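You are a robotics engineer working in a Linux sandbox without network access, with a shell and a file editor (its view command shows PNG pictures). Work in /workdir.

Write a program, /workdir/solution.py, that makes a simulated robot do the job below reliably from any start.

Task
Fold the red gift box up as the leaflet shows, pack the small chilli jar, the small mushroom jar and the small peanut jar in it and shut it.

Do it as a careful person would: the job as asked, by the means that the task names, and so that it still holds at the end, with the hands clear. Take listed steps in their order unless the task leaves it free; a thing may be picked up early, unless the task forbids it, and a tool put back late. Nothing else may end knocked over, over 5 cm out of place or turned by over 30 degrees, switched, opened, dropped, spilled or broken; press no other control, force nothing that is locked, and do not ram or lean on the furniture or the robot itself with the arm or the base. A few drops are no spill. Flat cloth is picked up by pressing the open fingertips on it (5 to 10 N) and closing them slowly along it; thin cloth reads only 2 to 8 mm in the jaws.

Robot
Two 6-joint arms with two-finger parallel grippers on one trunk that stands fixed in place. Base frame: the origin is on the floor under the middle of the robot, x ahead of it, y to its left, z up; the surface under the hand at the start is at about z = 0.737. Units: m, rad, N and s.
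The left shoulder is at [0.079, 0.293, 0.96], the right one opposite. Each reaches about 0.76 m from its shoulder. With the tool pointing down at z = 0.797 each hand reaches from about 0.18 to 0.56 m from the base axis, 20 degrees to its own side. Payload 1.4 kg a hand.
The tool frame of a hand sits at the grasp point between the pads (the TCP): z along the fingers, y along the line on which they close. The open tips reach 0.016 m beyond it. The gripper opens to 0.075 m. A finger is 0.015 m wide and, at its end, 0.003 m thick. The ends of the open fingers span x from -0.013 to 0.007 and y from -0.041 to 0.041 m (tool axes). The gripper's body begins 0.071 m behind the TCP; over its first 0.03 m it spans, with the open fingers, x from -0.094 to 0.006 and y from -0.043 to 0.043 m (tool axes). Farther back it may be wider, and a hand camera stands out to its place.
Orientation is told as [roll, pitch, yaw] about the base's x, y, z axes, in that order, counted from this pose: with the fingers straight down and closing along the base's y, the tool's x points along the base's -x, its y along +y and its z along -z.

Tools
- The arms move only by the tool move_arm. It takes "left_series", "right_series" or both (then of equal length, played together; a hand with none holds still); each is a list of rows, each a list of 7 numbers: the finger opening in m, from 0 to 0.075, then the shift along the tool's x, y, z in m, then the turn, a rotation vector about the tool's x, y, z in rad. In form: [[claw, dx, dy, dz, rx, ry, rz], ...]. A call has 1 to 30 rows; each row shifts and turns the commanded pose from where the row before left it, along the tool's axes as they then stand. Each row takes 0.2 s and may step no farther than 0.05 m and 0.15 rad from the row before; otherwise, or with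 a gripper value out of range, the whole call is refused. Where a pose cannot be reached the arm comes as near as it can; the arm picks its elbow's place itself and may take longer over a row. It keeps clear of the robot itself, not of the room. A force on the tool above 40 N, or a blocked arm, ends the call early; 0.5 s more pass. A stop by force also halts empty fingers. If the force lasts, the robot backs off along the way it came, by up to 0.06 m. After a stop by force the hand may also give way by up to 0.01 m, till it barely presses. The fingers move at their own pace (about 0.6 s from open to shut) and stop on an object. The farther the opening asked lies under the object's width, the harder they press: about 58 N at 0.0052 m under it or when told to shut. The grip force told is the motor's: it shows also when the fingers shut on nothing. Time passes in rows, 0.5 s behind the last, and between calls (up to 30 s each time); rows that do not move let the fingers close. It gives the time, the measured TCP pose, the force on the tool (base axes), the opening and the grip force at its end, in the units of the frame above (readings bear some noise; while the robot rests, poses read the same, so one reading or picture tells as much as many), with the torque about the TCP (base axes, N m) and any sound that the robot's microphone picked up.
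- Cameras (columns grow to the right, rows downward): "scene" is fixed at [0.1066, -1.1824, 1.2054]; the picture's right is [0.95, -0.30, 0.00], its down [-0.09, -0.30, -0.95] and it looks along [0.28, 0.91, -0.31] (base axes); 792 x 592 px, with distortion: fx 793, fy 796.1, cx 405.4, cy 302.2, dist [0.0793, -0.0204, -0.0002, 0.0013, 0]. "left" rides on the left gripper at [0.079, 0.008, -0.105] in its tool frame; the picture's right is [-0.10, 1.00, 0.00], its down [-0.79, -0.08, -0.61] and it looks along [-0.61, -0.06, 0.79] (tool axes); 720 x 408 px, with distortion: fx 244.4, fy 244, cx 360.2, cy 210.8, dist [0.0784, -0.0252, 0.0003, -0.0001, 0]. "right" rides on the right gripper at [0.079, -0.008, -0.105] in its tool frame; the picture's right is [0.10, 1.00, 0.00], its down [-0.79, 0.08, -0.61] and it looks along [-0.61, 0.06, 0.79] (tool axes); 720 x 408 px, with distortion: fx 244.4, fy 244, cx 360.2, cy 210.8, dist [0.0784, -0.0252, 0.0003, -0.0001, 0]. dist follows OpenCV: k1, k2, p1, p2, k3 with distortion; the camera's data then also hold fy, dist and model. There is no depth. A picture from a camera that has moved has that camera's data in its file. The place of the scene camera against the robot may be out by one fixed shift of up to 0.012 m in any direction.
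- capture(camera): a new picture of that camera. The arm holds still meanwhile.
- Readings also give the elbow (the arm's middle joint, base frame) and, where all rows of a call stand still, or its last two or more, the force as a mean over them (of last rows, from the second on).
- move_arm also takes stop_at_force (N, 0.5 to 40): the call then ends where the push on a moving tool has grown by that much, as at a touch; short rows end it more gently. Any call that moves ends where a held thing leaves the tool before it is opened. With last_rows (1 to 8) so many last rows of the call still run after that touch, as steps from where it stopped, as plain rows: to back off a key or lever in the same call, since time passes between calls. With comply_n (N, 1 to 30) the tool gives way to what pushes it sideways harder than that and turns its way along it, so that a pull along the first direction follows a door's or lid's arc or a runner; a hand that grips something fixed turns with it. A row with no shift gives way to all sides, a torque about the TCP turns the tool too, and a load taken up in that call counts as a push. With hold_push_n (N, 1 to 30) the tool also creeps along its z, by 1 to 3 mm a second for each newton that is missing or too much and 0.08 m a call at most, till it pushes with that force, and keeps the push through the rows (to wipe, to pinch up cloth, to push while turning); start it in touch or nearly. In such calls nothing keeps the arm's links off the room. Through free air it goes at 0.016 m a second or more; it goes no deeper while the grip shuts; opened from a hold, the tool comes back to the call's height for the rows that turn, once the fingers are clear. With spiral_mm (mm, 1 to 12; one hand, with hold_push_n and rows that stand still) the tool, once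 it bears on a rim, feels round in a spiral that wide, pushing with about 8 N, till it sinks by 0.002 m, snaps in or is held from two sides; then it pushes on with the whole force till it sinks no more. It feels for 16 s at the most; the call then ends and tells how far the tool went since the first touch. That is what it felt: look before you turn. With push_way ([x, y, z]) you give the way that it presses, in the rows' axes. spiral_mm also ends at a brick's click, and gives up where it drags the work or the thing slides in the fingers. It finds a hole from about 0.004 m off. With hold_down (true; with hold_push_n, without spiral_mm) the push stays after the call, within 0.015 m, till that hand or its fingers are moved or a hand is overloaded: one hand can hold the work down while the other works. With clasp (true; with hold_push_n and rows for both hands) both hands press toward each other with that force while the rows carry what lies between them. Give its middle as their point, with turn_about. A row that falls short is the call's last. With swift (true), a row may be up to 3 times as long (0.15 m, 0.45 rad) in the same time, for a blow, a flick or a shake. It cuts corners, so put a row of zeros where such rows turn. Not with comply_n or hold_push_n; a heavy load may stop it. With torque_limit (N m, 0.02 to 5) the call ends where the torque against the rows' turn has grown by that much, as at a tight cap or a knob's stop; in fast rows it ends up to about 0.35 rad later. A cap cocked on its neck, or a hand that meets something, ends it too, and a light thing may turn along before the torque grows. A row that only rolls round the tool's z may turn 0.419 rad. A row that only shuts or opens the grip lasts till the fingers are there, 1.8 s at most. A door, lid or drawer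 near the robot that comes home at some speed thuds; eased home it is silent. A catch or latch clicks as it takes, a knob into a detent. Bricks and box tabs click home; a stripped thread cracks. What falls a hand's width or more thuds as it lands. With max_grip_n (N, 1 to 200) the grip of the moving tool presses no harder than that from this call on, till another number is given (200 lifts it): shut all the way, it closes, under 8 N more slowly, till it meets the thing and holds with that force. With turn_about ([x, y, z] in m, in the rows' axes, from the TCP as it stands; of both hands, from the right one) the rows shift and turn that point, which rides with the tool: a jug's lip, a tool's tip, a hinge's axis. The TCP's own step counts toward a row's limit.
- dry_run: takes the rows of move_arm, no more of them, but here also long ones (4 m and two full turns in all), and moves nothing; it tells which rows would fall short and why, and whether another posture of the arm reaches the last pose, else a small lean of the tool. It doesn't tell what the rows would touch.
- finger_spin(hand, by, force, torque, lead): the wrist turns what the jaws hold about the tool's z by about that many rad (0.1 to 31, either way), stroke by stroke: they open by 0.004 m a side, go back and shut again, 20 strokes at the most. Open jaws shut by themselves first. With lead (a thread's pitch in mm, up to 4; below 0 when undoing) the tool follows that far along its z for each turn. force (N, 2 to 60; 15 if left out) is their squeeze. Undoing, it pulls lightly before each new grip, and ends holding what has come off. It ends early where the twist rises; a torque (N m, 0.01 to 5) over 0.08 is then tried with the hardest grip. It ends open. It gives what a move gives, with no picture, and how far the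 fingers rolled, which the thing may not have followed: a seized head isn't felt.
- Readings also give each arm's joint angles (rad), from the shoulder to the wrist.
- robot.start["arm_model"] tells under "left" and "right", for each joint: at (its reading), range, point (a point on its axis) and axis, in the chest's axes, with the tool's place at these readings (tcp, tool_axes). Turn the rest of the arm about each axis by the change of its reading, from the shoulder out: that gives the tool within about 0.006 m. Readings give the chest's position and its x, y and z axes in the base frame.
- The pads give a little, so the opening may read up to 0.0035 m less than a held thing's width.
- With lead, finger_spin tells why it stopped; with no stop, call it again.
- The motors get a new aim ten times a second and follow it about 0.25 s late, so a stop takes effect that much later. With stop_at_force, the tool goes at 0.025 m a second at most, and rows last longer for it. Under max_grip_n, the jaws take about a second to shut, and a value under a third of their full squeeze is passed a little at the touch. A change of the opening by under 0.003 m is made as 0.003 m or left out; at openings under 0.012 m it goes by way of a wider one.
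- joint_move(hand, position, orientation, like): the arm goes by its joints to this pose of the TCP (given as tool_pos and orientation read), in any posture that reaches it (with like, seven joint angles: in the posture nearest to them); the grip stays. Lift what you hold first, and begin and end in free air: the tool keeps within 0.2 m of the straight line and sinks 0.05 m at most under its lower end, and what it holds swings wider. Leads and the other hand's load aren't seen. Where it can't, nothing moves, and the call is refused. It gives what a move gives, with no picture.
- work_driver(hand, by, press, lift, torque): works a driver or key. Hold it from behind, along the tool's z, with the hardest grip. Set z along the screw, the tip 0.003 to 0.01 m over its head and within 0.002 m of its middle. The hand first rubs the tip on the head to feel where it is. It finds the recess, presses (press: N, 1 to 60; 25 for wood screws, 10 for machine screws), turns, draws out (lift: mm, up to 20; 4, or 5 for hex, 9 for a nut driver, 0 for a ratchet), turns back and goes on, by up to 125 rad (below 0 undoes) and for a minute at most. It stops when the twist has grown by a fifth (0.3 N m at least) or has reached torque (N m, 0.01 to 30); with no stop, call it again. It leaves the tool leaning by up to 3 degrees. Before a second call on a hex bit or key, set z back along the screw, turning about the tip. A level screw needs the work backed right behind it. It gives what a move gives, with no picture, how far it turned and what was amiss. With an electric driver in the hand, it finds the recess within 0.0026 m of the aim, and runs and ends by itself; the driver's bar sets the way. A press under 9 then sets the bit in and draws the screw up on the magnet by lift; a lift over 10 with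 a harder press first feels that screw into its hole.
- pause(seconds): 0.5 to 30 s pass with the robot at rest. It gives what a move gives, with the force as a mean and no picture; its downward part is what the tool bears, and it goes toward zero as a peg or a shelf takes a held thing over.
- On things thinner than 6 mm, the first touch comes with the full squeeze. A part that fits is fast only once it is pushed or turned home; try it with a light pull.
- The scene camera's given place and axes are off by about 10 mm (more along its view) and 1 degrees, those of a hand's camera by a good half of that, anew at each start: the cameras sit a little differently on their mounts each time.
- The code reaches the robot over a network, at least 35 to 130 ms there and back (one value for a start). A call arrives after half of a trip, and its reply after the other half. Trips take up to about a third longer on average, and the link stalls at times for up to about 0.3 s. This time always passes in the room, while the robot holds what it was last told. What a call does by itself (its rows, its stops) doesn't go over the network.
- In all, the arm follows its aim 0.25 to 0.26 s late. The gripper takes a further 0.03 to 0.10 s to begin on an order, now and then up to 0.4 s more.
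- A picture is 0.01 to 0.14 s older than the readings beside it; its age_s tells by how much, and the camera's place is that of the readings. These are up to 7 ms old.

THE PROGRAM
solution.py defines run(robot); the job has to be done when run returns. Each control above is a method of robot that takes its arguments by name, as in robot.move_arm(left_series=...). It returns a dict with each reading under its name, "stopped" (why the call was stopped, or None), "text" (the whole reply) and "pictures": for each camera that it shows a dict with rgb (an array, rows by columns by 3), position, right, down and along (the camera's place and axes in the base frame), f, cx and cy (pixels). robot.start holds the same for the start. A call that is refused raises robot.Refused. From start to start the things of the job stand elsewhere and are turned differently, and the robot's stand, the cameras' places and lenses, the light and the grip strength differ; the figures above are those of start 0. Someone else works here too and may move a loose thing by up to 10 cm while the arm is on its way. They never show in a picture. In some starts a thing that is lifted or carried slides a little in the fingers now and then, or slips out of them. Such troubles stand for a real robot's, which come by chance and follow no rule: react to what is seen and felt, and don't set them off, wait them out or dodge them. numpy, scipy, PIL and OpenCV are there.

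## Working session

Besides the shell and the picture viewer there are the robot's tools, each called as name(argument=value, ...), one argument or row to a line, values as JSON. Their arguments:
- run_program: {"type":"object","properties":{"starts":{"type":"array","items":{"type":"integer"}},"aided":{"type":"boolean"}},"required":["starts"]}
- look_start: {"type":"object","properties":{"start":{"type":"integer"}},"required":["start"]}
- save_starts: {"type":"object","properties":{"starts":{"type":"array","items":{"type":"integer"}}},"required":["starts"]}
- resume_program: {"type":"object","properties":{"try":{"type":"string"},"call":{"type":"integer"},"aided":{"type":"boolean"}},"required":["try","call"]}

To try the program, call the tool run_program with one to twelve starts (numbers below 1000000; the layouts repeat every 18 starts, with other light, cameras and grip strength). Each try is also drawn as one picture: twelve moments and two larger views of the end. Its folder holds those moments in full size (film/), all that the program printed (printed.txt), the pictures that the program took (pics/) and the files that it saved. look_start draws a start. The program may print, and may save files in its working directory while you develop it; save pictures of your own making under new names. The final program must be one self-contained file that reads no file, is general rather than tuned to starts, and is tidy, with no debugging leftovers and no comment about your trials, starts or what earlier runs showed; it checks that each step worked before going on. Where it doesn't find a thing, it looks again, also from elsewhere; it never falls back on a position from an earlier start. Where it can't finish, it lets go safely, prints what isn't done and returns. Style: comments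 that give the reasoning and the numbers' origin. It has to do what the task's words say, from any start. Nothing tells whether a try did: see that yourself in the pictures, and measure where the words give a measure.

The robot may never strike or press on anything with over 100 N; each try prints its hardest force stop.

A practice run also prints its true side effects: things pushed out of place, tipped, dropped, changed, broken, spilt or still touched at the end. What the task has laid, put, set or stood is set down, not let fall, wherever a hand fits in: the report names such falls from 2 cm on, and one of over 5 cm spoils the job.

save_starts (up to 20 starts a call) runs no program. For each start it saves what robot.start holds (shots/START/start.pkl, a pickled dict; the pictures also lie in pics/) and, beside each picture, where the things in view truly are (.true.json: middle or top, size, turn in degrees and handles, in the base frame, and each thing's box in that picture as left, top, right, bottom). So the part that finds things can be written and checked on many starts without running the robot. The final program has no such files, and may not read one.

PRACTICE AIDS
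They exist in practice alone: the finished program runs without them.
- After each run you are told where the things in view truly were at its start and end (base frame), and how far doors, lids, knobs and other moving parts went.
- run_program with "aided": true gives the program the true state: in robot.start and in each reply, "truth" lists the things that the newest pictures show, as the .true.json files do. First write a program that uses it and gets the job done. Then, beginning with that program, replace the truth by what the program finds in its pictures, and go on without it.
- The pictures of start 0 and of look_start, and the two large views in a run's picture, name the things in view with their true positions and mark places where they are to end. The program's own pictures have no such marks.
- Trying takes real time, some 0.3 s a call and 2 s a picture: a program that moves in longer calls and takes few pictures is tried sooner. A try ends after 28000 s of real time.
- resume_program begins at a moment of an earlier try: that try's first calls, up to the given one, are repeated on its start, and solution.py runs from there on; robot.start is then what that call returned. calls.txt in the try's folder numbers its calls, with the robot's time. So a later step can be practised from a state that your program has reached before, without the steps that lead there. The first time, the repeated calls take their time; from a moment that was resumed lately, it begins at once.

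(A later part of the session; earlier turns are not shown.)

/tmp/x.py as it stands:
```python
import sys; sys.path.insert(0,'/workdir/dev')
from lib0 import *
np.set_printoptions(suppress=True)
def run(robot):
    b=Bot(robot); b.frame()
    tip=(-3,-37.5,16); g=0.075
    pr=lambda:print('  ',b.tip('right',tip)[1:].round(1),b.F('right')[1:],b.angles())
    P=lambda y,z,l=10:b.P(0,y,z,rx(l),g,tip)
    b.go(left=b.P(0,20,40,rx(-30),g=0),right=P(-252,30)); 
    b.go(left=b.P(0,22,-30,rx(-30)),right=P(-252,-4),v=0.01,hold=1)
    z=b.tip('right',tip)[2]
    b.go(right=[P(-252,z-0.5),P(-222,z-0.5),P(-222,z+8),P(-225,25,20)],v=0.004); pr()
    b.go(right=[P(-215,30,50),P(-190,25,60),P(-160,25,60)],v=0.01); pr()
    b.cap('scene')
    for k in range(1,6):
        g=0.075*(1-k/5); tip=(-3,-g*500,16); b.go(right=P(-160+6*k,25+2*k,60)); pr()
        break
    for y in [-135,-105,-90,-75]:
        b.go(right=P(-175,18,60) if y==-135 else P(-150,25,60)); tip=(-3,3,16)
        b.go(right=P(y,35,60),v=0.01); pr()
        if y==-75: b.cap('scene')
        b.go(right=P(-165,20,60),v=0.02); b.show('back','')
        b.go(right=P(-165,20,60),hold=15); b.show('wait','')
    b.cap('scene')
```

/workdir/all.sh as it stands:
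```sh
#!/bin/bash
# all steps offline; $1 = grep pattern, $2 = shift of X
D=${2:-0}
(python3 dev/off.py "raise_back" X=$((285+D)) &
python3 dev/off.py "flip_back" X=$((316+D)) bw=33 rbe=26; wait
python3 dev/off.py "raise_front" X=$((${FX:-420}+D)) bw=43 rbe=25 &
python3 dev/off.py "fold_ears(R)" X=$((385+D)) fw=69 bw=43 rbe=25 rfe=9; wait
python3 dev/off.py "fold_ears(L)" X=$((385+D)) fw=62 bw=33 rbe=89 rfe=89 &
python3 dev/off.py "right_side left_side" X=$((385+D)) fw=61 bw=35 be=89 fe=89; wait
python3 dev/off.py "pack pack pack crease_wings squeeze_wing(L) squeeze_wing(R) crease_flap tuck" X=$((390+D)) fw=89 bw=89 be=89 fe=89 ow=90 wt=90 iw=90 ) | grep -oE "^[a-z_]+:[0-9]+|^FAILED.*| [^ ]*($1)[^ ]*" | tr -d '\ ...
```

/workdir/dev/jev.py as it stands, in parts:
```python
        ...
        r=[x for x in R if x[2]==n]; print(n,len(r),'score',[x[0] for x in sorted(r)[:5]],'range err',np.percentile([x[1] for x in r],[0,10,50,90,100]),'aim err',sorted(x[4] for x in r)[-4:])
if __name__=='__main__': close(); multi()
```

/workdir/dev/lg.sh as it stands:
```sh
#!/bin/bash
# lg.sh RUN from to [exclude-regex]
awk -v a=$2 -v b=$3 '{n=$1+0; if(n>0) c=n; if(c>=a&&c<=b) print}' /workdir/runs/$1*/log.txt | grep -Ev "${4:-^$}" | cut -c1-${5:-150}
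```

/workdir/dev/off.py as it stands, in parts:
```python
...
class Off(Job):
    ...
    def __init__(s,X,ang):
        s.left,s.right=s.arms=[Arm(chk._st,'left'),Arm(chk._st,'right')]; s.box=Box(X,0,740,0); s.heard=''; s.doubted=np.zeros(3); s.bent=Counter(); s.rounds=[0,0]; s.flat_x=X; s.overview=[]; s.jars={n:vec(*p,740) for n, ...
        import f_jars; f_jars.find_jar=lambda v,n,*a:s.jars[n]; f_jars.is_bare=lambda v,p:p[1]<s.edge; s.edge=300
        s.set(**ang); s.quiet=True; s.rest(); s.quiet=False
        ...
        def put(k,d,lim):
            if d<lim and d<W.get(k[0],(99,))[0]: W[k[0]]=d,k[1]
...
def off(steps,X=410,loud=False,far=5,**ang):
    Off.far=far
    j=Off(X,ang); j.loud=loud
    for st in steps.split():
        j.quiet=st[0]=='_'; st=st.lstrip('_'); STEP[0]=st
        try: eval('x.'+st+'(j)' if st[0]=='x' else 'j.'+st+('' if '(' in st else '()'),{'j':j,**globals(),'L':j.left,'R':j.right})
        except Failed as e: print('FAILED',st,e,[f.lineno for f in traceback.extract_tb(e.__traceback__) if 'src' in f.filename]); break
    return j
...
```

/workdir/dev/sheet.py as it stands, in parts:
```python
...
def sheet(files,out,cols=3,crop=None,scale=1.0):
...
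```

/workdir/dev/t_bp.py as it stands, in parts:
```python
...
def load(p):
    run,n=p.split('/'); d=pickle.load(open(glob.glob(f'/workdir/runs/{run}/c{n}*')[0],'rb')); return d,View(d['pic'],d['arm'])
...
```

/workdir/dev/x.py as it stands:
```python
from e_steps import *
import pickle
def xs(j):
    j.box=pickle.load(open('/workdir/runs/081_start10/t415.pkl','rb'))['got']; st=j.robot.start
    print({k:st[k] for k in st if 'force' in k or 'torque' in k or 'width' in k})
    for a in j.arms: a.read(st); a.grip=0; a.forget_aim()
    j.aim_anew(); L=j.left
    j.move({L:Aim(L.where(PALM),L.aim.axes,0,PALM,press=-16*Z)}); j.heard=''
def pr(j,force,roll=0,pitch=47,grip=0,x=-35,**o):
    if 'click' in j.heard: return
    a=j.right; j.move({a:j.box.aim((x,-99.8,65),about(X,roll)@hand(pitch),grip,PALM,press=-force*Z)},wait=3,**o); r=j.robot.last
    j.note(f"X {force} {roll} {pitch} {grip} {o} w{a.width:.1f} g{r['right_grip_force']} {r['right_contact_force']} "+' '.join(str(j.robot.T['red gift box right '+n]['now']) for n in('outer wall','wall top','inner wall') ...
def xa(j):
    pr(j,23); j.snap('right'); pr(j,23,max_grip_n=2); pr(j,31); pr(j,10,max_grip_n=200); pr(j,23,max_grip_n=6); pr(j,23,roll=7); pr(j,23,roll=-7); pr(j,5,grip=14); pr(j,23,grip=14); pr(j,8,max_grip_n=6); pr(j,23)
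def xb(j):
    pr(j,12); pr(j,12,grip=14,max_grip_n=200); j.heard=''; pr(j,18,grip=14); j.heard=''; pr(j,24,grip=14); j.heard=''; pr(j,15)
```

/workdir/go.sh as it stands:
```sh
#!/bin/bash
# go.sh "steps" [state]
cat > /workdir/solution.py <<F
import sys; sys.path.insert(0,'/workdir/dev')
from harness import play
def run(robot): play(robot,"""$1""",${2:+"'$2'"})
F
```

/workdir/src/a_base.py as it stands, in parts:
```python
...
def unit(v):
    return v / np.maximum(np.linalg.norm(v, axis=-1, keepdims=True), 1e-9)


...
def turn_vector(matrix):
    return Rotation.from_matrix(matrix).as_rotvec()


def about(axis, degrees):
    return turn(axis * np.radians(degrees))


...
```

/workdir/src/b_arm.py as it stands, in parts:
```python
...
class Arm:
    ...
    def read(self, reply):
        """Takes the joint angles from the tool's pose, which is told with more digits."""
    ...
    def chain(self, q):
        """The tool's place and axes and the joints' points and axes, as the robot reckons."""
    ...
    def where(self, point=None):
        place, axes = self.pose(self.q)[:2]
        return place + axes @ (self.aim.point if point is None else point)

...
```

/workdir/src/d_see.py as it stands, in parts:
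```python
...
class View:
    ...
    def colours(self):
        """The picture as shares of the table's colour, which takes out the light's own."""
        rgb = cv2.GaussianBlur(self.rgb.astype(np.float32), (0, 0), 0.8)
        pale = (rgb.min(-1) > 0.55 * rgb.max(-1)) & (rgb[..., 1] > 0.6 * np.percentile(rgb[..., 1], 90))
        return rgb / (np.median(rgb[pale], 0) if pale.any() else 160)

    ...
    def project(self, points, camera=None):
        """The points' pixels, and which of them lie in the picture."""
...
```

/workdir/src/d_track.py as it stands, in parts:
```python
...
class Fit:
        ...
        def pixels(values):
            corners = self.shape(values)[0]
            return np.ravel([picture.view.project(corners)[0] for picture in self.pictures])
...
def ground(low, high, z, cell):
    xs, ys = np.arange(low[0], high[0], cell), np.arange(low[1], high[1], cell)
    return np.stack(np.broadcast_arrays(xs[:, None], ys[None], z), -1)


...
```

View /workdir/out/a.png

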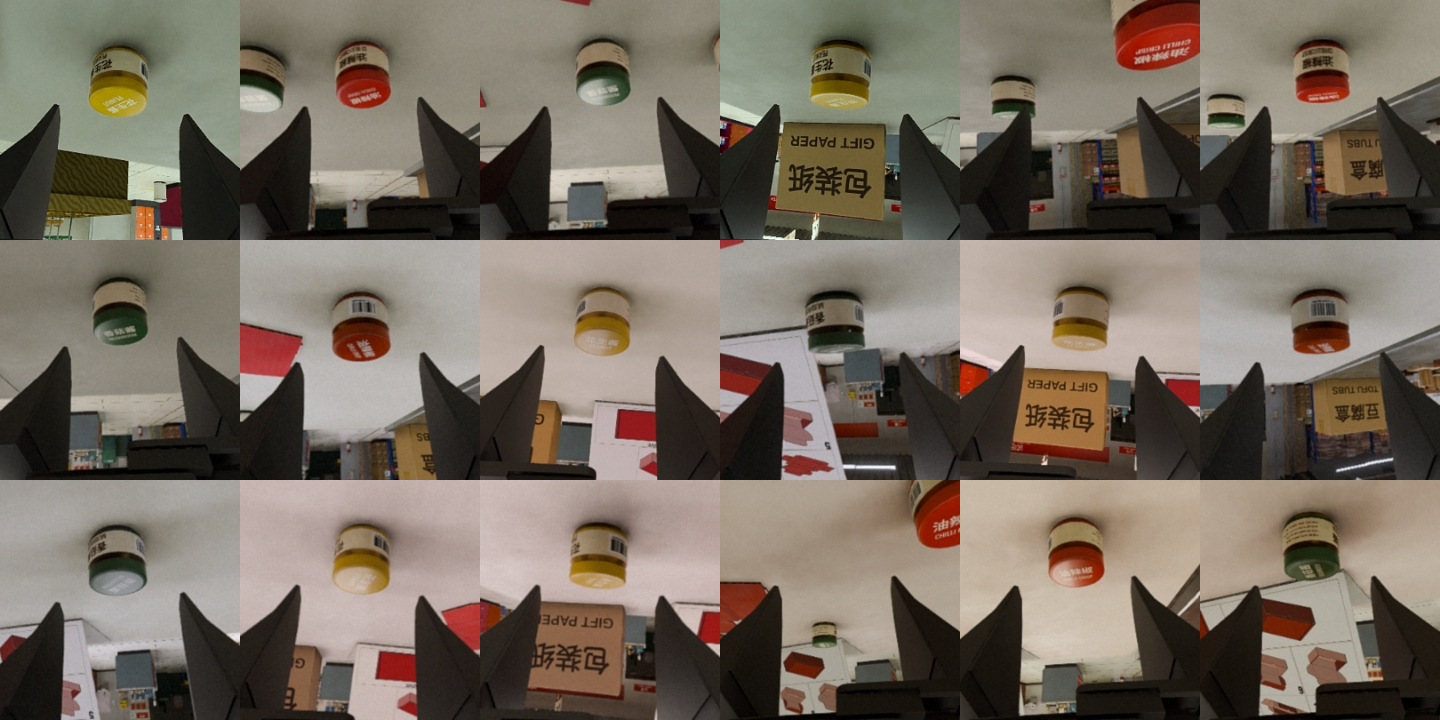

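```bash
cd /workdir/dev; cat > jprof.py <<'E'
from jev import *
h=np.array([-6,-3,0,2,4,7,10,14,18,21,24,27,30,33,36,39,43]); D={n:[] for n in 'cmp'}
for s in S:
    if len(s['V'])!=1 or not s['T']: continue
    n=min(s['T'],key=lambda n:np.linalg.norm(s['T'][n]-s['aim'])); p=s['T'][n]; v=s['V'][0]
    if np.linalg.norm(p-s['aim'])>20: continue
    t=unit((v.camera[0]-p)*(1,1,0)); P=np.array([[p+about(Z,a)@t*23+Z*k for k in h] for a in range(-50,51,5)])
    c=np.median(cv2.remap(v.colours,v.project(P)[0].astype(np.float32),None,cv2.INTER_LINEAR),0); r,g,b=c.T
    D[n[0]].append((c.max(1),(r-g)/c.max(1),(g-b)/g))
print('h       ',*['%4d'%x for x in h])
for n in D:
    for k,nm in enumerate(('max','r-g','g-b')):
        if (n,nm) in (('c','g-b'),('m','g-b')): continue
        for q in (5,95): print(n,nm,'%2d'%q,*['%4d'%x for x in 100*np.percentile(np.array(D[n])[:,k],q,0)])
E
python3 jprof.py
```

```text
h          -6   -3    0    2    4    7   10   14   18   21   24   27   30   33   36   39   43
c max  5   73   61   47   36   26   44   68   71   59   69   49   27   32   47   48   52   57
c max 95   85   79   67   56   54   87   85   89   90   91   89   50   67   82   83   95  118
c r-g  5    0    0    0    3   18    8    3    4    4    2    5   38   68   64   65   49    7
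c r-g 95    7    8   13   48   62   44   16   12   19   14   37   80   80   80   81   76   88
m max  5   73   63   28    6   10   36   60   68   66   68   46   10   15   19   20   28   40
m max 95   87   81   69   61   49   84   93   95   96   97   93   56   26   33   33   56  100
m r-g  5   -1   -1    0    0  -14    1    3    6    5    5    5   10  -25  -36  -37  -36  -36
m r-g 95    6    8   12   24   17    9   11   13   13   13   14   43   26  -21  -25   -7   -3
p max  5   65   57   37   24   25   50   67   68   68   69   49   40   46   60   60   69   82
p max 95   88   82   69   57   54   73   83   82   86   88   87   63   63   76   81   92  120
p r-g  5    0    0    0    7   12    6    5    5    5    5    7   24   21   21   21   12    4
p r-g 95    4    5   12   24   33   24   12   10   10   11   21   36   35   28   29   28   16
p g-b  5    2    3    5   14   37   19   12   12   11   12   14   52   81   89   89   36   12
p g-b 95   11   12   22   63   84   65   27   22   22   21   54   87   98   98   99   96   39
```

```bash
cd /workdir/dev; cat > jfit.py <<'E'
from jev import *
COL={'chilli': lambda r, g, b: (r - g > 0.45 * r) & (r > 0.3),
    'mushroom': lambda r, g, b: g - r > 0.06 * g + 0.01,
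    'peanut': lambda r, g, b: (g - b > 0.4 * g) & (g > 0.65 * r) & (r > 0.5)}
RINGS=[(21,33,1),(18,39,-1),(27,42,-1),(26,15,1),(22,3,1),(32,0,1)]
def feats(views,name,table,low,high):
    cell=3.; offsets=ground((-36,-36),(37,37),0,cell)[...,:2]; low,high=np.subtract(low,36),np.add(high,36); total=weights=0
    for view in views:
        F=[]; seen=1; lid=COL[name](*cv2.split(view.colours)); L=np.dstack([lid,np.clip(view.colours[...,2]/.6,0,1),lid|(view.colours.max(-1)>.35)]).astype(np.float32)
        for radius,height,side in RINGS:
            points=ground(low,high,table+height,cell); pixels,within=view.project(points)
            m=cv2.remap(L,pixels.astype(np.float32),None,cv2.INTER_LINEAR)*within[...,None]
            ring=np.clip(1.4-np.abs(np.linalg.norm(offsets,axis=-1)-radius)/2.5,0,1)
            kernels=np.dstack([unit(offsets),np.ones(ring.shape)])*(ring/ring.sum())[...,None]
            toward=(side*unit((view.camera[0]-points)*(1,1,0))+Z).astype(np.float32)
            means=sum(cv2.filter2D(m,-1,kernels[...,i])*toward[...,i,None] for i in range(3))
            F+=[means[...,0],means[...,1]]
            if height>5: seen=seen*means[...,2]
        w=seen*(300/np.linalg.norm(points-view.camera[0],axis=-1))**2
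        total=total+w[...,None]*np.dstack(F); weights=weights+w
    return (total/(weights[...,None]+.1))[12:-12,12:-12].reshape(-1,len(F)).astype(np.float16),points[12:-12,12:-12,:2].reshape(-1,2)
def one(s):
    O=[]
    if len(s['V'])==1:
        if not s['T']: return O
        n=min(s['T'],key=lambda n:np.linalg.norm(s['T'][n]-s['aim'])); p=s['T'][n]
        if np.linalg.norm(p-s['aim'])<20:
            F,P=feats(s['V'],n,s['z'],(p-60)[:2],(p+61)[:2]); O.append((s['tag'],n,1,F,np.linalg.norm(P-p[:2],axis=1)))
    else:
        for n,p in s['T'].items():
            F,P=feats(s['V'],n,s['z'],(120,-760),(860,620)); d=np.linalg.norm(P-p[:2],axis=1); k=(F[:,0]>.1)|(d<20)|(np.random.rand(len(d))<.05); O.append((s['tag'],n,len(s['V']),F[k],d[k]))
    return O
if __name__=='__main__':
    from multiprocessing import Pool
    U={}
    for s in S: U.setdefault(s['tag'][4:],s)
    cv2.setNumThreads(0)
    pickle.dump(sum(Pool(2).map(one,list(U.values()),1),[]),open('/workdir/out/jf.pkl','wb'))
E
time python3 jfit.py; cat > jfit2.py <<'E'
import pickle,numpy as np,sys
from scipy.optimize import minimize
np.set_printoptions(suppress=True,precision=2,linewidth=200)
D=[(t,n,k,F.astype(np.float32),d) for t,n,k,F,d in pickle.load(open('/workdir/out/jf.pkl','rb'))]
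def rep(w):
    w=np.array(w,float); print(w.reshape(-1,2).T)
    for multi in (0,1):
        for c in 'cmp':
            R=[((F@w)[d<12].max(),(F@w)[d>30].max(),d[(F@w).argmax()],t) for t,n,k,F,d in D if n[0]==c and (k>1)==multi]
            print(multi,c,'true',np.sort([r[0] for r in R])[:4],'med %.2f'%np.median([r[0] for r in R]),'false',np.sort([r[1] for r in R])[-3:],'err',np.sort([r[2] for r in R])[-3:].round(),min(R)[3])
def loss(w):
    L=.6*w@w; g=1.2*w
    for t,n,k,F,d in D:
        s=F@w.astype(np.float32)
        for m,sg,lim in ((d<5,-1,.9),(d>18,1,.3)):
            i=np.where(m,s,-9).argmax(); e=max(sg*(s[i]-lim),0); L+=e*e; g=g+2*e*sg*F[i]
    return L,g
if len(sys.argv)>1: rep(eval(sys.argv[1]))
else:
    w=np.array([.7,0,.3,0,-.6,0,-.6,0,0,0,0,0.]); rep(w); rep(minimize(loss,w,jac=True,method='L-BFGS-B',options=dict(maxiter=40)).x)
E
python3 jfit2.py
```

```text
[[ 0.7  0.3 -0.6 -0.6  0.   0. ]
 [ 0.   0.   0.   0.   0.   0. ]]
0 c true [0.16 0.17 0.18 0.19] med 0.48 false [0.42 0.42 0.43] err [62. 62. 63.] 078_start0/c052_
0 m true [0.44 0.46 0.48 0.56] med 0.71 false [0.21 0.25 0.28] err [3. 8. 9.] 085_start19/c047
0 p true [0.53 0.54 0.56 0.57] med 0.58 false [0.23 0.27 0.29] err [4. 6. 7.] 078_start12/c055
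1 c true [0.29 0.3  0.35 0.36] med 0.74 false [0.44 0.44 0.45] err [317. 583. 642.] 086_start35/c052
1 m true [0.67 0.72 0.75 0.75] med 0.79 false [0.32 0.36 0.42] err [4. 4. 4.] 081_start1/c002_
1 p true [0.21 0.41 0.42 0.44] med 0.69 false [0.42 0.42 0.45] err [   6.    6. 1173.] 081_start17/c002
[[ 0.47  0.37 -0.51 -0.6   0.06 -0.04]
 [-0.39  0.16  0.18  0.55 -0.77  0.34]]
0 c true [0.46 0.47 0.47 0.49] med 0.91 false [0.41 0.42 0.43] err [3. 3. 4.] 078_start0/c070_
0 m true [0.68 0.81 0.92 0.95] med 1.11 false [0.31 0.38 0.42] err [3. 3. 4.] 081_start17/c042
0 p true [0.93 0.95 0.96 0.99] med 1.02 false [0.34 0.38 0.42] err [3. 3. 7.] 078_start12/c055
1 c true [0.44 0.44 0.47 0.48] med 0.86 false [0.41 0.42 0.43] err [5. 5. 5.] 086_start35/c052
1 m true [0.82 0.83 0.83 0.84] med 0.99 false [0.4  0.4  0.43] err [4. 5. 6.] 078_start0/c044_
1 p true [0.29 0.55 0.65 0.65] med 0.88 false [0.37 0.37 0.42] err [4. 4. 4.] 081_start17/c002
real	3m8.925s
user	5m53.921s
sys	0m1.925s
```

```bash
cd /workdir/dev; cat > jshow.py <<'E'
from jev import *
ims=[]
for a in sys.argv[1:]:
    tag,c=a.split(':'); s=next(s for s in S if s['tag'].startswith(tag)); p=next(p for n,p in s['T'].items() if n[0]==c); row=[]
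    for v in sorted(s['V'],key=lambda v:np.linalg.norm(v.camera[0]-p)):
        px,w=v.project(p+20*Z)
        if w and len(row)<6:
            r=int(16000/np.linalg.norm(v.camera[0]-p)); row.append(cv2.resize(cv2.getRectSubPix(v.rgb[...,::-1].copy(),(2*r,2*r),tuple(map(float,px))),(160,160)))
    ims+=row+[np.zeros((160,160,3),np.uint8)]*(6-len(row))
common.sheet(ims,'/workdir/out/a.png',cols=6)
E
python3 jshow.py 078_start0/c070:c 086_start35/c052:c 081_start17/c002:p
```

```text
(no output)
```

View /workdir/out/a.png

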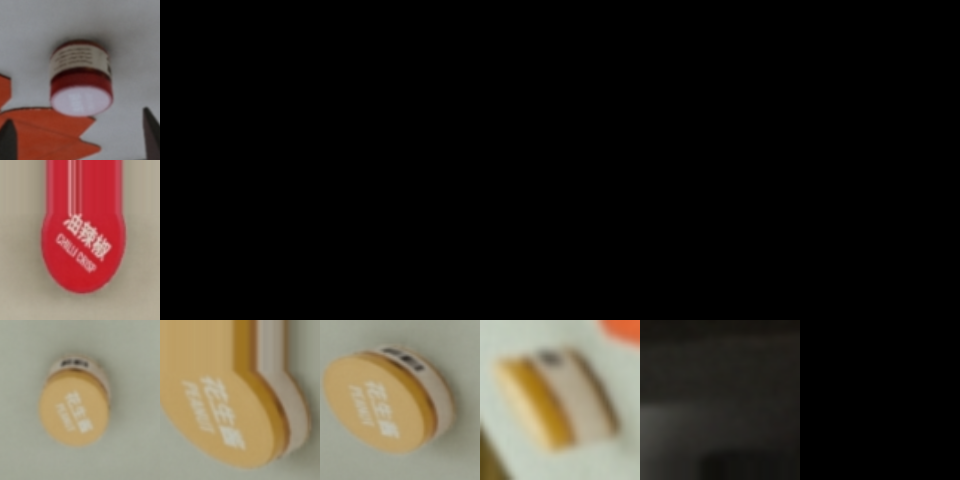

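```bash
cd /workdir; dev/lg.sh 090_start35 150 260 '^$' 330; echo; dev/lg.sh 090_start19 263 300 '^$' 250; cat dev/off.py | head -90
```

```text
152 track (313,2,0) e(-1.1,0.2,0.2) bw=46 l=4 rbe=24/27 0.8s
152 == fold the front wall t=307/195 bw=49 l=4 low=0 row=0 rwt=1 rlw=1 box(1,-0,0,-0,0)
165 slid Le(4,1,0)F(2,-2,-8) Re(-2,-2,0)F(4,2,-8) liw=0 box(-9,1,0,-1,0)
169 track (411,1,-1) e(0.7,-0.5,-0.3) bw=41 l=5 rbe=26/27 0.7s
177 down Le(-0,1,2)F(0,-1,-26) Re(0,-1,0)F(-0,1,-4) bw=43 box(-1,1,0,0,0)
178 push Re(-1,-2,0)F(0,6,-3)
179 pry 7 Re(0,-0,-1)F(-0,5,1) rfe=6
180 pry 18 Re(0,-1,-1)F(-0,5,1) rfe=18
181 pry 60 Re(1,-0,-1)F(-0,4,-3) fw=0 rfe=60
185 track (411,1,-2) e(0.5,-0.7,-0.5) bw=42/43 l=4/4 rfe=26/27 rbe=26 0.6s
190 fail a move ended early: right hand out of reach, approached as far as the arm can: row 1 (row 1: the arm would meet the robot's body; short by 0.005 m and raise_front:148 lift_by_ear:80 pinch:104 move:249 Le(-0,2,2)F(0,-1,-26) Re(9,-1,3)F(-1,4,-4) bw=43 rfe=37
195 fail a move ended early: right hand out of reach, approached as far as the arm can: row 1 (row 1: the arm would meet the robot's body; short by 0.005 m and raise_front:148 lift_by_ear:80 pinch:104 move:249 Le(6,-6,8)F(0,-0,-3) Re(18,6,-4)F(-8,-15,9) rfe=28
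202 fail a move ended early: right hand out of reach, approached as far as the arm can: row 1 (row 1: the arm would meet the robot's body; short by 0.005 m and raise_front:148 lift_by_ear:80 pinch:104 move:249 Le(-1,-1,-2)F(0,1,2) Re(18,6,-2)F(-9,-15,8)
Failed("a move ended early: right hand out of reach, approached as far as the arm can: row 2 (row 2: the arm would meet the robot's body; short by 0.014 m and 0.0 rad)") [('work', 210), ('recover', 114), ('recover', 189), ('back_off', 167), ('move', 249), ('play', 283)]
209 fail Le(-3,-1,-1)F(0,1,1) Re(19,8,-5)F(-13,-21,12)

263 track (386,-4,1) e(-1.8,0.7,-0.0) fw=62 bw=34 l=5 rfe=91/88 rbe=90/88 1.5s
263 == fold the left ears in t=562/362 fw=62 bw=34 rfe=88 rbe=88
272 ear 30 Le(0,-2,-0)F(1,1,3) Re(0,-0,2)F(0,1,-26) fw=90 lfe=15 row=2 box(2,-1,0,0,3)
273 ear 60 Le(-6,3,-2)F(1,-1,0) lfe=37
274 ear 90 Le(5,-2,2)F(-0,-1,1) fw=77 lfe=92 row=-0 box(2,-0,0,0,0)
275 ear 120 Le(-1,0,-2)F(-0,-1,0) fw=69 lfe=123
276 ear 150 Le(-2,2,-2)F(-0,-1,-0) fw=64 lfe=156
277 ear 176 Le(3,2,2)F(-1,-1,-1) fw=59 lfe=172
    ## 281 move_arm 391.9 stopped in row 3 (left hand): the force on the tool passed its limit at 40 N (the readings are from after the 
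281 fail a move ended early: stopped in row 3 (left hand): the force on the tool passed its limit at 40 N (the readings are from after the stop); the commanded fold_ears:205 hop:83 fly:308 move:249 Le(-5,-3,16)F(3,-1,-2) Re(5,8,10)F(1,1,-29) fw=61 lf
291 track (387,-5,0) e(-1.4,-1.4,-0.1) fw=61 bw=34 l=5 lfe=85/89 rlw=2/1 1.9s
291 == fold the left ears in t=612/404 box(1,1,0,0,0)
    ## 298 move_arm 415.8 stopped in row 3 (left hand): the force on the tool passed its limit at 40 N (the readings are from after the 
298 fail a move ended early: stopped in row 3 (left hand): the force on the tool passed its limit at 40 N (the readings are from after the stop); the commanded fold_ears:205 hop:83 fly:308 move:249 Le(-1,1,15)F(1,-2,-2) Re(-0,5,9)F(1,1,-28) box(1,3,0
"""offline path check: off('steps',X,**angles)"""
from chk import *
import chk,traceback,x
from e_steps import *
_G2={n:g[(np.round(g[:,0]-g[:,0].min())%6==0)&(np.round(g[:,1]-g[:,1].min())%6==0)] for n,g in chk._G.items()}
for n,p in PANELS.items():
    c=np.vstack([p.corners,p.corners[:1]]); e=np.vstack([np.linspace(a,b,int(np.linalg.norm(a-b)/3)+2) for a,b in zip(c[:-1],c[1:])]); _G2[n]=np.vstack([_G2[n],np.c_[e,np.full(len(e),1.5)]])
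def leaf(P): return 640-0.15*np.abs(P[:,1])+0.3*(P[:,2]-740)-P[:,0]
LOW=[]; STEP=['']
class Off(Job):
    near=-1.0; far=5; loud=False
    def __init__(s,X,ang):
        s.left,s.right=s.arms=[Arm(chk._st,'left'),Arm(chk._st,'right')]; s.box=Box(X,0,740,0); s.heard=''; s.doubted=np.zeros(3); s.bent=Counter(); s.rounds=[0,0]; s.flat_x=X; s.overview=[]; s.jars={n:vec(*p,740) for n,p in dict(chilli=(612,275),mushroom=(612,188),peanut=(385,-405)).items()}
        import f_jars; f_jars.find_jar=lambda v,n,*a:s.jars[n]; f_jars.is_bare=lambda v,p:p[1]<s.edge; s.edge=300
        s.set(**ang); s.quiet=True; s.rest(); s.quiet=False
    def set(s,**ang):
        for k,v in ang.items():
            for n in PANELS:
                if ab(n)==k or (n.split()[0] in('left','right') and ab(n)[1:]==k and k not in('fw','bw')): s.box.angles[n]=v
    def settle(s,*a,**k): return 0
    def track(s,e=(),*a): s.box.angles.update(e); return 0
    def look(s,*a): return [0]
    def shows_in_place(s,v): return True
    def check_hold(s,a): a.width=45
    def pinch(s,*arms): s.move({arm: replace(arm.aim, grip=0) for arm in arms})
    def seat_side(s,a): s.set(**{a.name[0]+k:90 for k in('ow','wt','iw')}); s.heard='click'; super().seat_side(a)
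    def snap(s,*a,**k): pass
    def sync(s): pass
    def note(s,tag): print('  .',tag) if s.loud else 0
    def move(s,aims,step=30,straight=True,wait=0,**o):
        P={}
        for arm,w in aims.items():
            P[arm]=[]
            for aim in w if isinstance(w,list) else [w]:
                b=arm.aim; arm.trim=np.zeros(6); arm.told=arm.goal; st=arm.stretch; arm.stretch=lambda f:np.zeros(6)
                try: path=arm.plan(aim,8 if straight else 20,straight)
                finally: del arm.stretch
                lead=arm.stretch(aim.load+(0 if aim.press is None else aim.press)); rest=s.box.angles
                for n,v in b.folds.items(): rest[n]=max(rest[n],.57*(v-14))
                for i,(q,g) in enumerate(path):
                    k=(i+1)/len(path); P[arm].append((q,g,q+k*lead,{n:(1-k)*b.folds.get(n,rest[n])+k*aim.folds.get(n,rest[n]) for n in {*b.folds,*aim.folds}}))
                arm.q=arm.motors=arm.goal; arm.grip=arm.width=aim.grip
        if s.quiet: return
        W={}
        def put(k,d,lim):
            if d<lim and d<W.get(k[0],(99,))[0]: W[k[0]]=d,k[1]
        N=max(map(len,P.values()))
        for i in range(N):
            now={a:P[a][min(int(i*len(P[a])/N+.999),len(P[a])-1)] if a in P else (a.goal,a.grip,a.goal+a.stretch(a.aim.load+(0 if a.aim.press is None else a.aim.press)),a.aim.folds) for a in s.arms}
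            ang={}; [ang.update({n:max(v,s.box.angles[n]-3) if 'wall' in n and 'inner' not in n or 'ear' in n else v for n,v in v[3].items()}) for v in now.values()]; C=[];K=[]
            Ws={n:s.box.world(_G2[n]@Q.T+sh) for n in PANELS for Q,sh in [s.box.folded(n,ang)]}
            put(('LEAF','flap'),leaf(Ws['flap']).min(),15)
            for arm,(q,g,qc,_) in now.items():
                h=arm.name[0].upper(); Pt,r,t=cloud(arm,q,g); LOW.append((STEP[0],np.c_[Pt,r][Pt[:,2]-r<740+52])); C.append((Pt,r,t)); K.append(cloud(arm,qc,g)); p,A=arm.pose(q)[:2]
                m=np.degrees(np.minimum(np.minimum(q,qc)-arm.limits[0],arm.limits[1]-np.maximum(q,qc))); put((h+':J',m.argmin()+1),m.min(),3)
                for PP in (Pt,K[-1][0]):
                    d=np.stack([PP[:,0]-150,np.maximum(PP[:,2]-895,780-PP[:,2])],1); d=np.linalg.norm(np.maximum(d,0),axis=1)+np.minimum(d.max(1),0)-r; put((h+':plat',t[d.argmin()]),d.min(),45)
                d=np.where(Pt[:,2]<1040,leaf(Pt)-r,99); put((h+':LEAF',t[d.argmin()]),d.min(),15)
                d=np.where(t=='tip',3,0)+Pt[:,2]-r-740; put((h+':table',t[d.argmin()]),d.min(),2)
                for n,Wn in Ws.items():
                    if np.linalg.norm(Wn.mean(0)-p)>330: continue
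                    T=(Wn-p)@A; d,k=sdf(T,g); j=d.argmin(); d,k=d[j],k[j]
                    if k=='fin': k='f%s%.0f'%('+-'[int(T[j,1]<0)] if g>5 else '',16-T[j,2])
                    big=r>0; dd=np.linalg.norm(Pt[big][:,None]-Wn[::3],axis=2).min(1)-r[big]
                    if dd.min()<d: d,k=dd.min(),t[big][dd.argmin()]
                    if g<1 and k[0]=='f' and abs(T[j,1])<2.5 and abs(s.box.axes@s.box.folded(n,ang)[0][:,2]@A[:,1])>.99: continue
                    put((h+':'+ab(n),k),d-1.5,s.near if k[0]=='f' and k[1]!='o' and (arm.aim.load.any() and n in arm.aim.folds or arm.aim.press is not None) else s.far)
            for nm,((Pa,r,t),(Q,u,v)) in (('arms',C),('cmd',K)):
                d=np.linalg.norm(Pa[::2,None]-Q[::2],axis=2)-r[::2,None]-u[::2]; a,b=np.unravel_index(d.argmin(),d.shape); put((nm,t[2*a]+'/'+v[2*b]),d.min(),45 if r[2*a]+u[2*b]>0 else 25)
        fr=[f for f in traceback.extract_stack() if f.filename.endswith(('steps.py','x.py')) or '/src/f_' in f.filename or '/src/g_' in f.filename or f.name in('slide','off','<module>')][-1]
        old=getattr(s,'old',{}); s.old={k:round(v[0]) for k,v in W.items()}; W={k:v for k,v in W.items() if old.get(k)!=round(v[0])}
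        if W: print(f'{fr.name}:{fr.lineno}',{ab(n):round(v) for a in aims for n,v in a.aim.folds.items()} or '',*[f'{k}/{w}={d:.0f}' for k,(d,w) in W.items()])
def clear(box,arm,aim,skip=()):
    """smallest margin of one pose, and what sets it"""
    q,e=arm.solve(aim)
    if e>1: return -99,'reach'
    Pt,r,t=cloud(arm,q,aim.grip); p,A=arm.pose(q)[:2]; m=np.degrees(np.minimum(q-arm.limits[0],arm.limits[1]-q)); o=[(m.min()*2,'J%d'%(m.argmin()+1))]
    d=np.stack([Pt[:,0]-150,np.maximum(Pt[:,2]-895,780-Pt[:,2])],1); d=np.linalg.norm(np.maximum(d,0),axis=1)+np.minimum(d.max(1),0)-r; o.append((d.min()-15,'pl'))
    o.append(((leaf(Pt)-r).min(),'LF')); d=np.where(t=='tip',99,Pt[:,2]-r-740); o.append((d.min(),'T'+t[d.argmin()][:2]))
    for n in PANELS:
        if ab(n) in skip: continue
        Q,sh=box.folded(n,aim.folds); Wn=box.world(_G2[n]@Q.T+sh); d,k=sdf((Wn-p)@A,aim.grip); big=r>0
        o.append((min(d.min(),(np.linalg.norm(Pt[big][:,None]-Wn[::3],axis=2).min(1)-r[big]).min())-1.5,ab(n)))
    return min(o)
def apart(aL,aR):
    (Pa,r,t),(Q,u,v)=[cloud(a,a.solve(m)[0],m.grip) for a,m in((L,aL),(R,aR))]
    return (np.linalg.norm(Pa[::2,None]-Q[::2],axis=2)-r[::2,None]-u[::2]).min()
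def off(steps,X=410,loud=False,far=5,**ang):
    Off.far=far
    j=Off(X,ang); j.loud=loud
```

```bash
cd /workdir; sed -n 90,110p dev/off.py; grep -n "def cloud" -A16 dev/chk.py; tail -20 dev/x.py; python3 - <<'E'
import re
s=open('dev/off.py').read()
s=s.replace("put((h+':plat',t[d.argmin()]),d.min(),45)","put((h+':plat',t[d.argmin()]),d.min(),45)\n                if d.min()<50 and i==N-1 and arm in P and os.environ.get('REC'): print(arm.name,*qc,file=open('/workdir/out/tight.txt','a'))")
open('dev/off.py','w').write(s)
E
rm -f out/tight.txt; REC=1 ./all.sh "plat" -10; wc -l out/tight.txt
```

```text
    j=Off(X,ang); j.loud=loud
    for st in steps.split():
        j.quiet=st[0]=='_'; st=st.lstrip('_'); STEP[0]=st
        try: eval('x.'+st+'(j)' if st[0]=='x' else 'j.'+st+('' if '(' in st else '()'),{'j':j,**globals(),'L':j.left,'R':j.right})
        except Failed as e: print('FAILED',st,e,[f.lineno for f in traceback.extract_tb(e.__traceback__) if 'src' in f.filename]); break
    return j
if __name__=='__main__': off(sys.argv[1],**eval('dict(%s)'%','.join(sys.argv[2:])))
9:def cloud(arm,q,g):
10-    p,A,P,ln=arm.pose(q); H=hand_pts(g/1000); pts=[p+H@A.T]; rad=[np.zeros(len(H))]; tag=[np.where(H[:,2]>5,'tip',np.where(H[:,2]>-61,'fin',np.where(H[:,2]>-85,'rail',np.where(H[:,0]>-12,'cam','cyl'))))]
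11-    for a,b,r,t in((p+A@[-45,0,-166],P[4]-25*ln[4],37,'j5'),(p+A@[-45,0,-166],P[3],36,'wrist'),(P[3],P[2],40,'fore')):
12-        pts.append(np.linspace(a,b,8)); rad.append(np.full(8,r)); tag.append([t]*8)
13-    return np.vstack(pts),np.concatenate(rad),np.concatenate(tag)
14-_G={}
15-for n,p in PANELS.items():
16-    lo,hi=p.corners.min(0),p.corners.max(0); g=np.stack(np.meshgrid(np.arange(lo[0],hi[0]+1,3),np.arange(lo[1],hi[1]+1,3)),-1).reshape(-1,2); g=g[inside(p.corners,g,.5)]; _G[n]=np.c_[g,np.full(len(g),1.5)]
17-def sdf(T,g):
18-    """signed distance (approx) of tool-frame points to the hand, and part names"""
19-    x,y,z=T[:,0],np.abs(T[:,1]),T[:,2]
20-    def bx(*d): d=np.stack(d,1); return np.linalg.norm(np.maximum(d,0),axis=1)+np.minimum(d.max(1),0)
21-    zs=[-63,-49,-37,-22,-2,16]; x0=np.interp(z,zs,[-92,-90,-60,-40,-20,-5]); t=np.interp(z,zs,[25,23,19,14,8,3])
22-    D=np.stack([bx(x-7,(x0-x)*.7,g/2-y,(y-g/2-t)*.95,z-16,-63-z),bx(x-6,-94-x,y-43,z+63,-82-z),bx(np.hypot(x+45,y)-30,z+82,-175-z),bx(x-101,-15-x,y-np.where(x>72,19,10),np.abs(z+119)-np.where(x>72,15,5))],1)
23-    return D.min(1),np.array(['fin','rail','cyl','cam'])[D.argmin(1)]
24-def check(box,aims,tag='',near=8,**ang):
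25-    for k,v in ang.items():
from e_steps import *
import pickle
def xs(j):
    j.box=pickle.load(open('/workdir/runs/081_start10/t415.pkl','rb'))['got']; st=j.robot.start
    print({k:st[k] for k in st if 'force' in k or 'torque' in k or 'width' in k})
    for a in j.arms: a.read(st); a.grip=0; a.forget_aim()
    j.aim_anew(); L=j.left
    j.move({L:Aim(L.where(PALM),L.aim.axes,0,PALM,press=-16*Z)}); j.heard=''
def pr(j,force,roll=0,pitch=47,grip=0,x=-35,**o):
    if 'click' in j.heard: return
    a=j.right; j.move({a:j.box.aim((x,-99.8,65),about(X,roll)@hand(pitch),grip,PALM,press=-force*Z)},wait=3,**o); r=j.robot.last
    j.note(f"X {force} {roll} {pitch} {grip} {o} w{a.width:.1f} g{r['right_grip_force']} {r['right_contact_force']} "+' '.join(str(j.robot.T['red gift box right '+n]['now']) for n in('outer wall','wall top','inner wall'))+j.heard)
def xa(j):
    pr(j,23); j.snap('right'); pr(j,23,max_grip_n=2); pr(j,31); pr(j,10,max_grip_n=200); pr(j,23,max_grip_n=6); pr(j,23,roll=7); pr(j,23,roll=-7); pr(j,5,grip=14); pr(j,23,grip=14); pr(j,8,max_grip_n=6); pr(j,23)
def xb(j):
    pr(j,12); pr(j,12,grip=14,max_grip_n=200); j.heard=''; pr(j,18,grip=14); j.heard=''; pr(j,24,grip=14); j.heard=''; pr(j,15)Traceback (most recent call last):
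  File "/workdir/dev/off.py", line 97, in <module>
    if __name__=='__main__': off(sys.argv[1],**eval('dict(%s)'%','.join(sys.argv[2:])))
                             ~~~^^^^^^^^^^^^^^^^^^^^^^^^^^^^^^^^^^^^^^^^^^^^^^^^^^^^^^^
  File "/workdir/dev/off.py", line 94, in off
    try: eval('x.'+st+'(j)' if st[0]=='x' else 'j.'+st+('' if '(' in st else '()'),{'j':j,**globals(),'L':j.left,'R':j.right})
         ~~~~^^^^^^^^^^^^^^^^^^^^^^^^^^^^^^^^^^^^^^^^^^^^^^^^^^^^^^^^^^^^^^^^^^^^^^^^^^^^^^^^^^^^^^^^^^^^^^^^^^^^^^^^^^^^^^^^^
  File "<string>", line 1, in <module>
  File "/workdir/src/g_tray.py", line 95, in raise_back
    at = self.lift_by_ear('back', ((10, 45), (34, 50), (55, 52), (76, 52)))
  File "/workdir/src/g_tray.py", line 74, in lift_by_ear
    self.bear_on({self.left: box.aim((25 * way, 55, CARD), hand(0, -40, -90), 65)}, HOLD, 30)
    ~~~~~~~~~~~~^^^^^^^^^^^^^^^^^^^^^^^^^^^^^^^^^^^^^^^^^^^^^^^^^^^^^^^^^^^^^^^^^^^^^^^^^^^^^
  File "/workdir/src/e_bench.py", line 89, in bear_on
    self.move({arm: [replace(aim, press=-3 * Z), replace(aim, press=-force * Z)]
    ~~~~~~~~~^^^^^^^^^^^^^^^^^^^^^^^^^^^^^^^^^^^^^^^^^^^^^^^^^^^^^^^^^^^^^^^^^^^
               for arm, aim in aims.items()})
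               ^^^^^^^^^^^^^^^^^^^^^^^^^^^^^^
  File "/workdir/dev/off.py", line 58, in move
    if d.min()<50 and i==N-1 and arm in P and os.environ.get('REC'): print(arm.name,*qc,file=open('/workdir/out/tight.txt','a'))
                                              ^^
NameError: name 'os' is not defined. Did you mean: 's'? Or did you forget to import 'os'?
Traceback (most recent call last):
  File "/workdir/dev/off.py", line 97, in <module>
    if __name__=='__main__': off(sys.argv[1],**eval('dict(%s)'%','.join(sys.argv[2:])))
                             ~~~^^^^^^^^^^^^^^^^^^^^^^^^^^^^^^^^^^^^^^^^^^^^^^^^^^^^^^^
  File "/workdir/dev/off.py", line 94, in off
    try: eval('x.'+st+'(j)' if st[0]=='x' else 'j.'+st+('' if '(' in st else '()'),{'j':j,**globals(),'L':j.left,'R':j.right})
         ~~~~^^^^^^^^^^^^^^^^^^^^^^^^^^^^^^^^^^^^^^^^^^^^^^^^^^^^^^^^^^^^^^^^^^^^^^^^^^^^^^^^^^^^^^^^^^^^^^^^^^^^^^^^^^^^^^^^^
  File "<string>", line 1, in <module>
  File "/workdir/src/g_tray.py", line 148, in raise_front
    self.lift_by_ear('front', ((10, 45), (34, 48), (58, 48)))
    ~~~~~~~~~~~~~~~~^^^^^^^^^^^^^^^^^^^^^^^^^^^^^^^^^^^^^^^^^
  File "/workdir/src/g_tray.py", line 78, in lift_by_ear
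    self.fly({arm: clear.moved(30 * Z)})
    ~~~~~~~~^^^^^^^^^^^^^^^^^^^^^^^^^^^^
  File "/workdir/src/b_arm.py", line 308, in fly
    self.move(aims, 45.0, straight)
    ~~~~~~~~~^^^^^^^^^^^^^^^^^^^^^^
  File "/workdir/dev/off.py", line 58, in move
    if d.min()<50 and i==N-1 and arm in P and os.environ.get('REC'): print(arm.name,*qc,file=open('/workdir/out/tight.txt','a'))
                                              ^^
NameError: name 'os' is not defined. Did you mean: 's'? Or did you forget to import 'os'?
Traceback (most recent call last):
  File "/workdir/dev/off.py", line 97, in <module>
    if __name__=='__main__': off(sys.argv[1],**eval('dict(%s)'%','.join(sys.argv[2:])))
                             ~~~^^^^^^^^^^^^^^^^^^^^^^^^^^^^^^^^^^^^^^^^^^^^^^^^^^^^^^^
  File "/workdir/dev/off.py", line 94, in off
    try: eval('x.'+st+'(j)' if st[0]=='x' else 'j.'+st+('' if '(' in st else '()'),{'j':j,**globals(),'L':j.left,'R':j.right})
         ~~~~^^^^^^^^^^^^^^^^^^^^^^^^^^^^^^^^^^^^^^^^^^^^^^^^^^^^^^^^^^^^^^^^^^^^^^^^^^^^^^^^^^^^^^^^^^^^^^^^^^^^^^^^^^^^^^^^^
  File "<string>", line 1, in <module>
  File "/workdir/src/g_tray.py", line 377, in right_side
    self.draw_front()
    ~~~~~~~~~~~~~~~^^
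  File "/workdir/src/g_tray.py", line 252, in draw_front
    self.hop({arm: at(now, 65)}, 150)
    ~~~~~~~~^^^^^^^^^^^^^^^^^^^^^^^^^
  File "/workdir/src/e_bench.py", line 82, in hop
    self.fly({arm: raised(aim) for arm, aim in aims.items()})
    ~~~~~~~~^^^^^^^^^^^^^^^^^^^^^^^^^^^^^^^^^^^^^^^^^^^^^^^^^
  File "/workdir/src/b_arm.py", line 308, in fly
    self.move(aims, 45.0, straight)
    ~~~~~~~~~^^^^^^^^^^^^^^^^^^^^^^
  File "/workdir/dev/off.py", line 58, in move
    if d.min()<50 and i==N-1 and arm in P and os.environ.get('REC'): print(arm.name,*qc,file=open('/workdir/out/tight.txt','a'))
                                              ^^
NameError: name 'os' is not defined. Did you mean: 's'? Or did you forget to import 'os'?
Traceback (most recent call last):
  File "/workdir/dev/off.py", line 97, in <module>
    if __name__=='__main__': off(sys.argv[1],**eval('dict(%s)'%','.join(sys.argv[2:])))
                             ~~~^^^^^^^^^^^^^^^^^^^^^^^^^^^^^^^^^^^^^^^^^^^^^^^^^^^^^^^
  File "/workdir/dev/off.py", line 94, in off
    try: eval('x.'+st+'(j)' if st[0]=='x' else 'j.'+st+('' if '(' in st else '()'),{'j':j,**globals(),'L':j.left,'R':j.right})
         ~~~~^^^^^^^^^^^^^^^^^^^^^^^^^^^^^^^^^^^^^^^^^^^^^^^^^^^^^^^^^^^^^^^^^^^^^^^^^^^^^^^^^^^^^^^^^^^^^^^^^^^^^^^^^^^^^^^^^
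  File "<string>", line 1, in <module>
  File "/workdir/src/f_jars.py", line 142, in pack
    goal = box.aim((*spot, CARD + self.pick(arm, name, pitch)), hand(pitch), 0, JAR_GRASP)
                                  ~~~~~~~~~^^^^^^^^^^^^^^^^^^
  File "/workdir/src/f_jars.py", line 61, in pick
    self.hop({arm: aim.backed(60)}, 90)
    ~~~~~~~~^^^^^^^^^^^^^^^^^^^^^^^^^^^
  File "/workdir/src/e_bench.py", line 82, in hop
    self.fly({arm: raised(aim) for arm, aim in aims.items()})
    ~~~~~~~~^^^^^^^^^^^^^^^^^^^^^^^^^^^^^^^^^^^^^^^^^^^^^^^^^
  File "/workdir/src/b_arm.py", line 308, in fly
    self.move(aims, 45.0, straight)
    ~~~~~~~~~^^^^^^^^^^^^^^^^^^^^^^
  File "/workdir/dev/off.py", line 58, in move
    if d.min()<50 and i==N-1 and arm in P and os.environ.get('REC'): print(arm.name,*qc,file=open('/workdir/out/tight.txt','a'))
                                              ^^
NameError: name 'os' is not defined. Did you mean: 's'? Or did you forget to import 'os'?
wc: out/tight.txt: No such file or directory
```

```bash
cd /workdir; sed -i 's/^import chk,traceback,x/import chk,traceback,x,os/' dev/off.py; sed -i 's/ ) | grep -oE/ ) 2>\&1 | grep -oE/; s/\^FAILED\.\*/^FAILED.*|^[A-Za-z]*Error.*/; s/\[0-9\]+|FAILED)/[0-9]+|FAILED|Error)/; s/"=|FAIL"/"=|FAIL|Error"/' all.sh; REC=1 ./all.sh "plat" -10 | awk '{for(i=2;i<=NF;i++){split($i,a,"="); k=$1" "a[1]; if(!(k in m)||a[2]<m[k]) m[k]=a[2]}} END{for(k in m) if(m[k]<33) print k"="m[k]}' | sort | tr '\n' ';'; wc -l out/tight.txt
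cat > dev/x.py <<'E'
from e_steps import *
import pickle,re
def xprobe(j):
    O=[]; seen=[]
    for l in open('/workdir/out/tight.txt'):
        n,*q=l.split(); q=np.array(q,float); a=getattr(j,n)
        if any(m==n and np.abs(q-p).max()<.08 for m,p in seen): continue
        seen.append((n,q))
        p0,A0=a.chain(a.told)[:2]; p,A=a.chain(q)[:2]; s=p+12*X
        rows=[np.r_[.0,A0.T@(s+30*X+40*Z-p0)/1e3,turn_vector(A0.T@A)].tolist(),np.r_[0,A.T@(-30*X-40*Z)/1e3,0,0,0].tolist()]+[np.r_[0,A.T@(-2.5*X)/1e3,0,0,0].tolist()]*28
        r=j.robot.dry_run(**{n+'_series':rows}); O.append((n,q,r['text']))
    pickle.dump((O,j.arms),open('probe.pkl','wb')); print(len(O),O[0][2][:300])
E
./go.sh "rest xprobe"
```

```text
draw_front:254 L:plat/cam=18;draw_front:267 L:plat/cam=28;flip_front:163 L:plat/fore=29;lift_by_ear:79 R:plat/cam=20;lift_by_ear:85 R:plat/cam=22;lift_by_ear:85 R:plat/fore=20;press_home:340 L:plat/cam=27;press_home:340 R:plat/cam=17;raise_back:97 R:plat/cam=26;37 out/tight.txt
```

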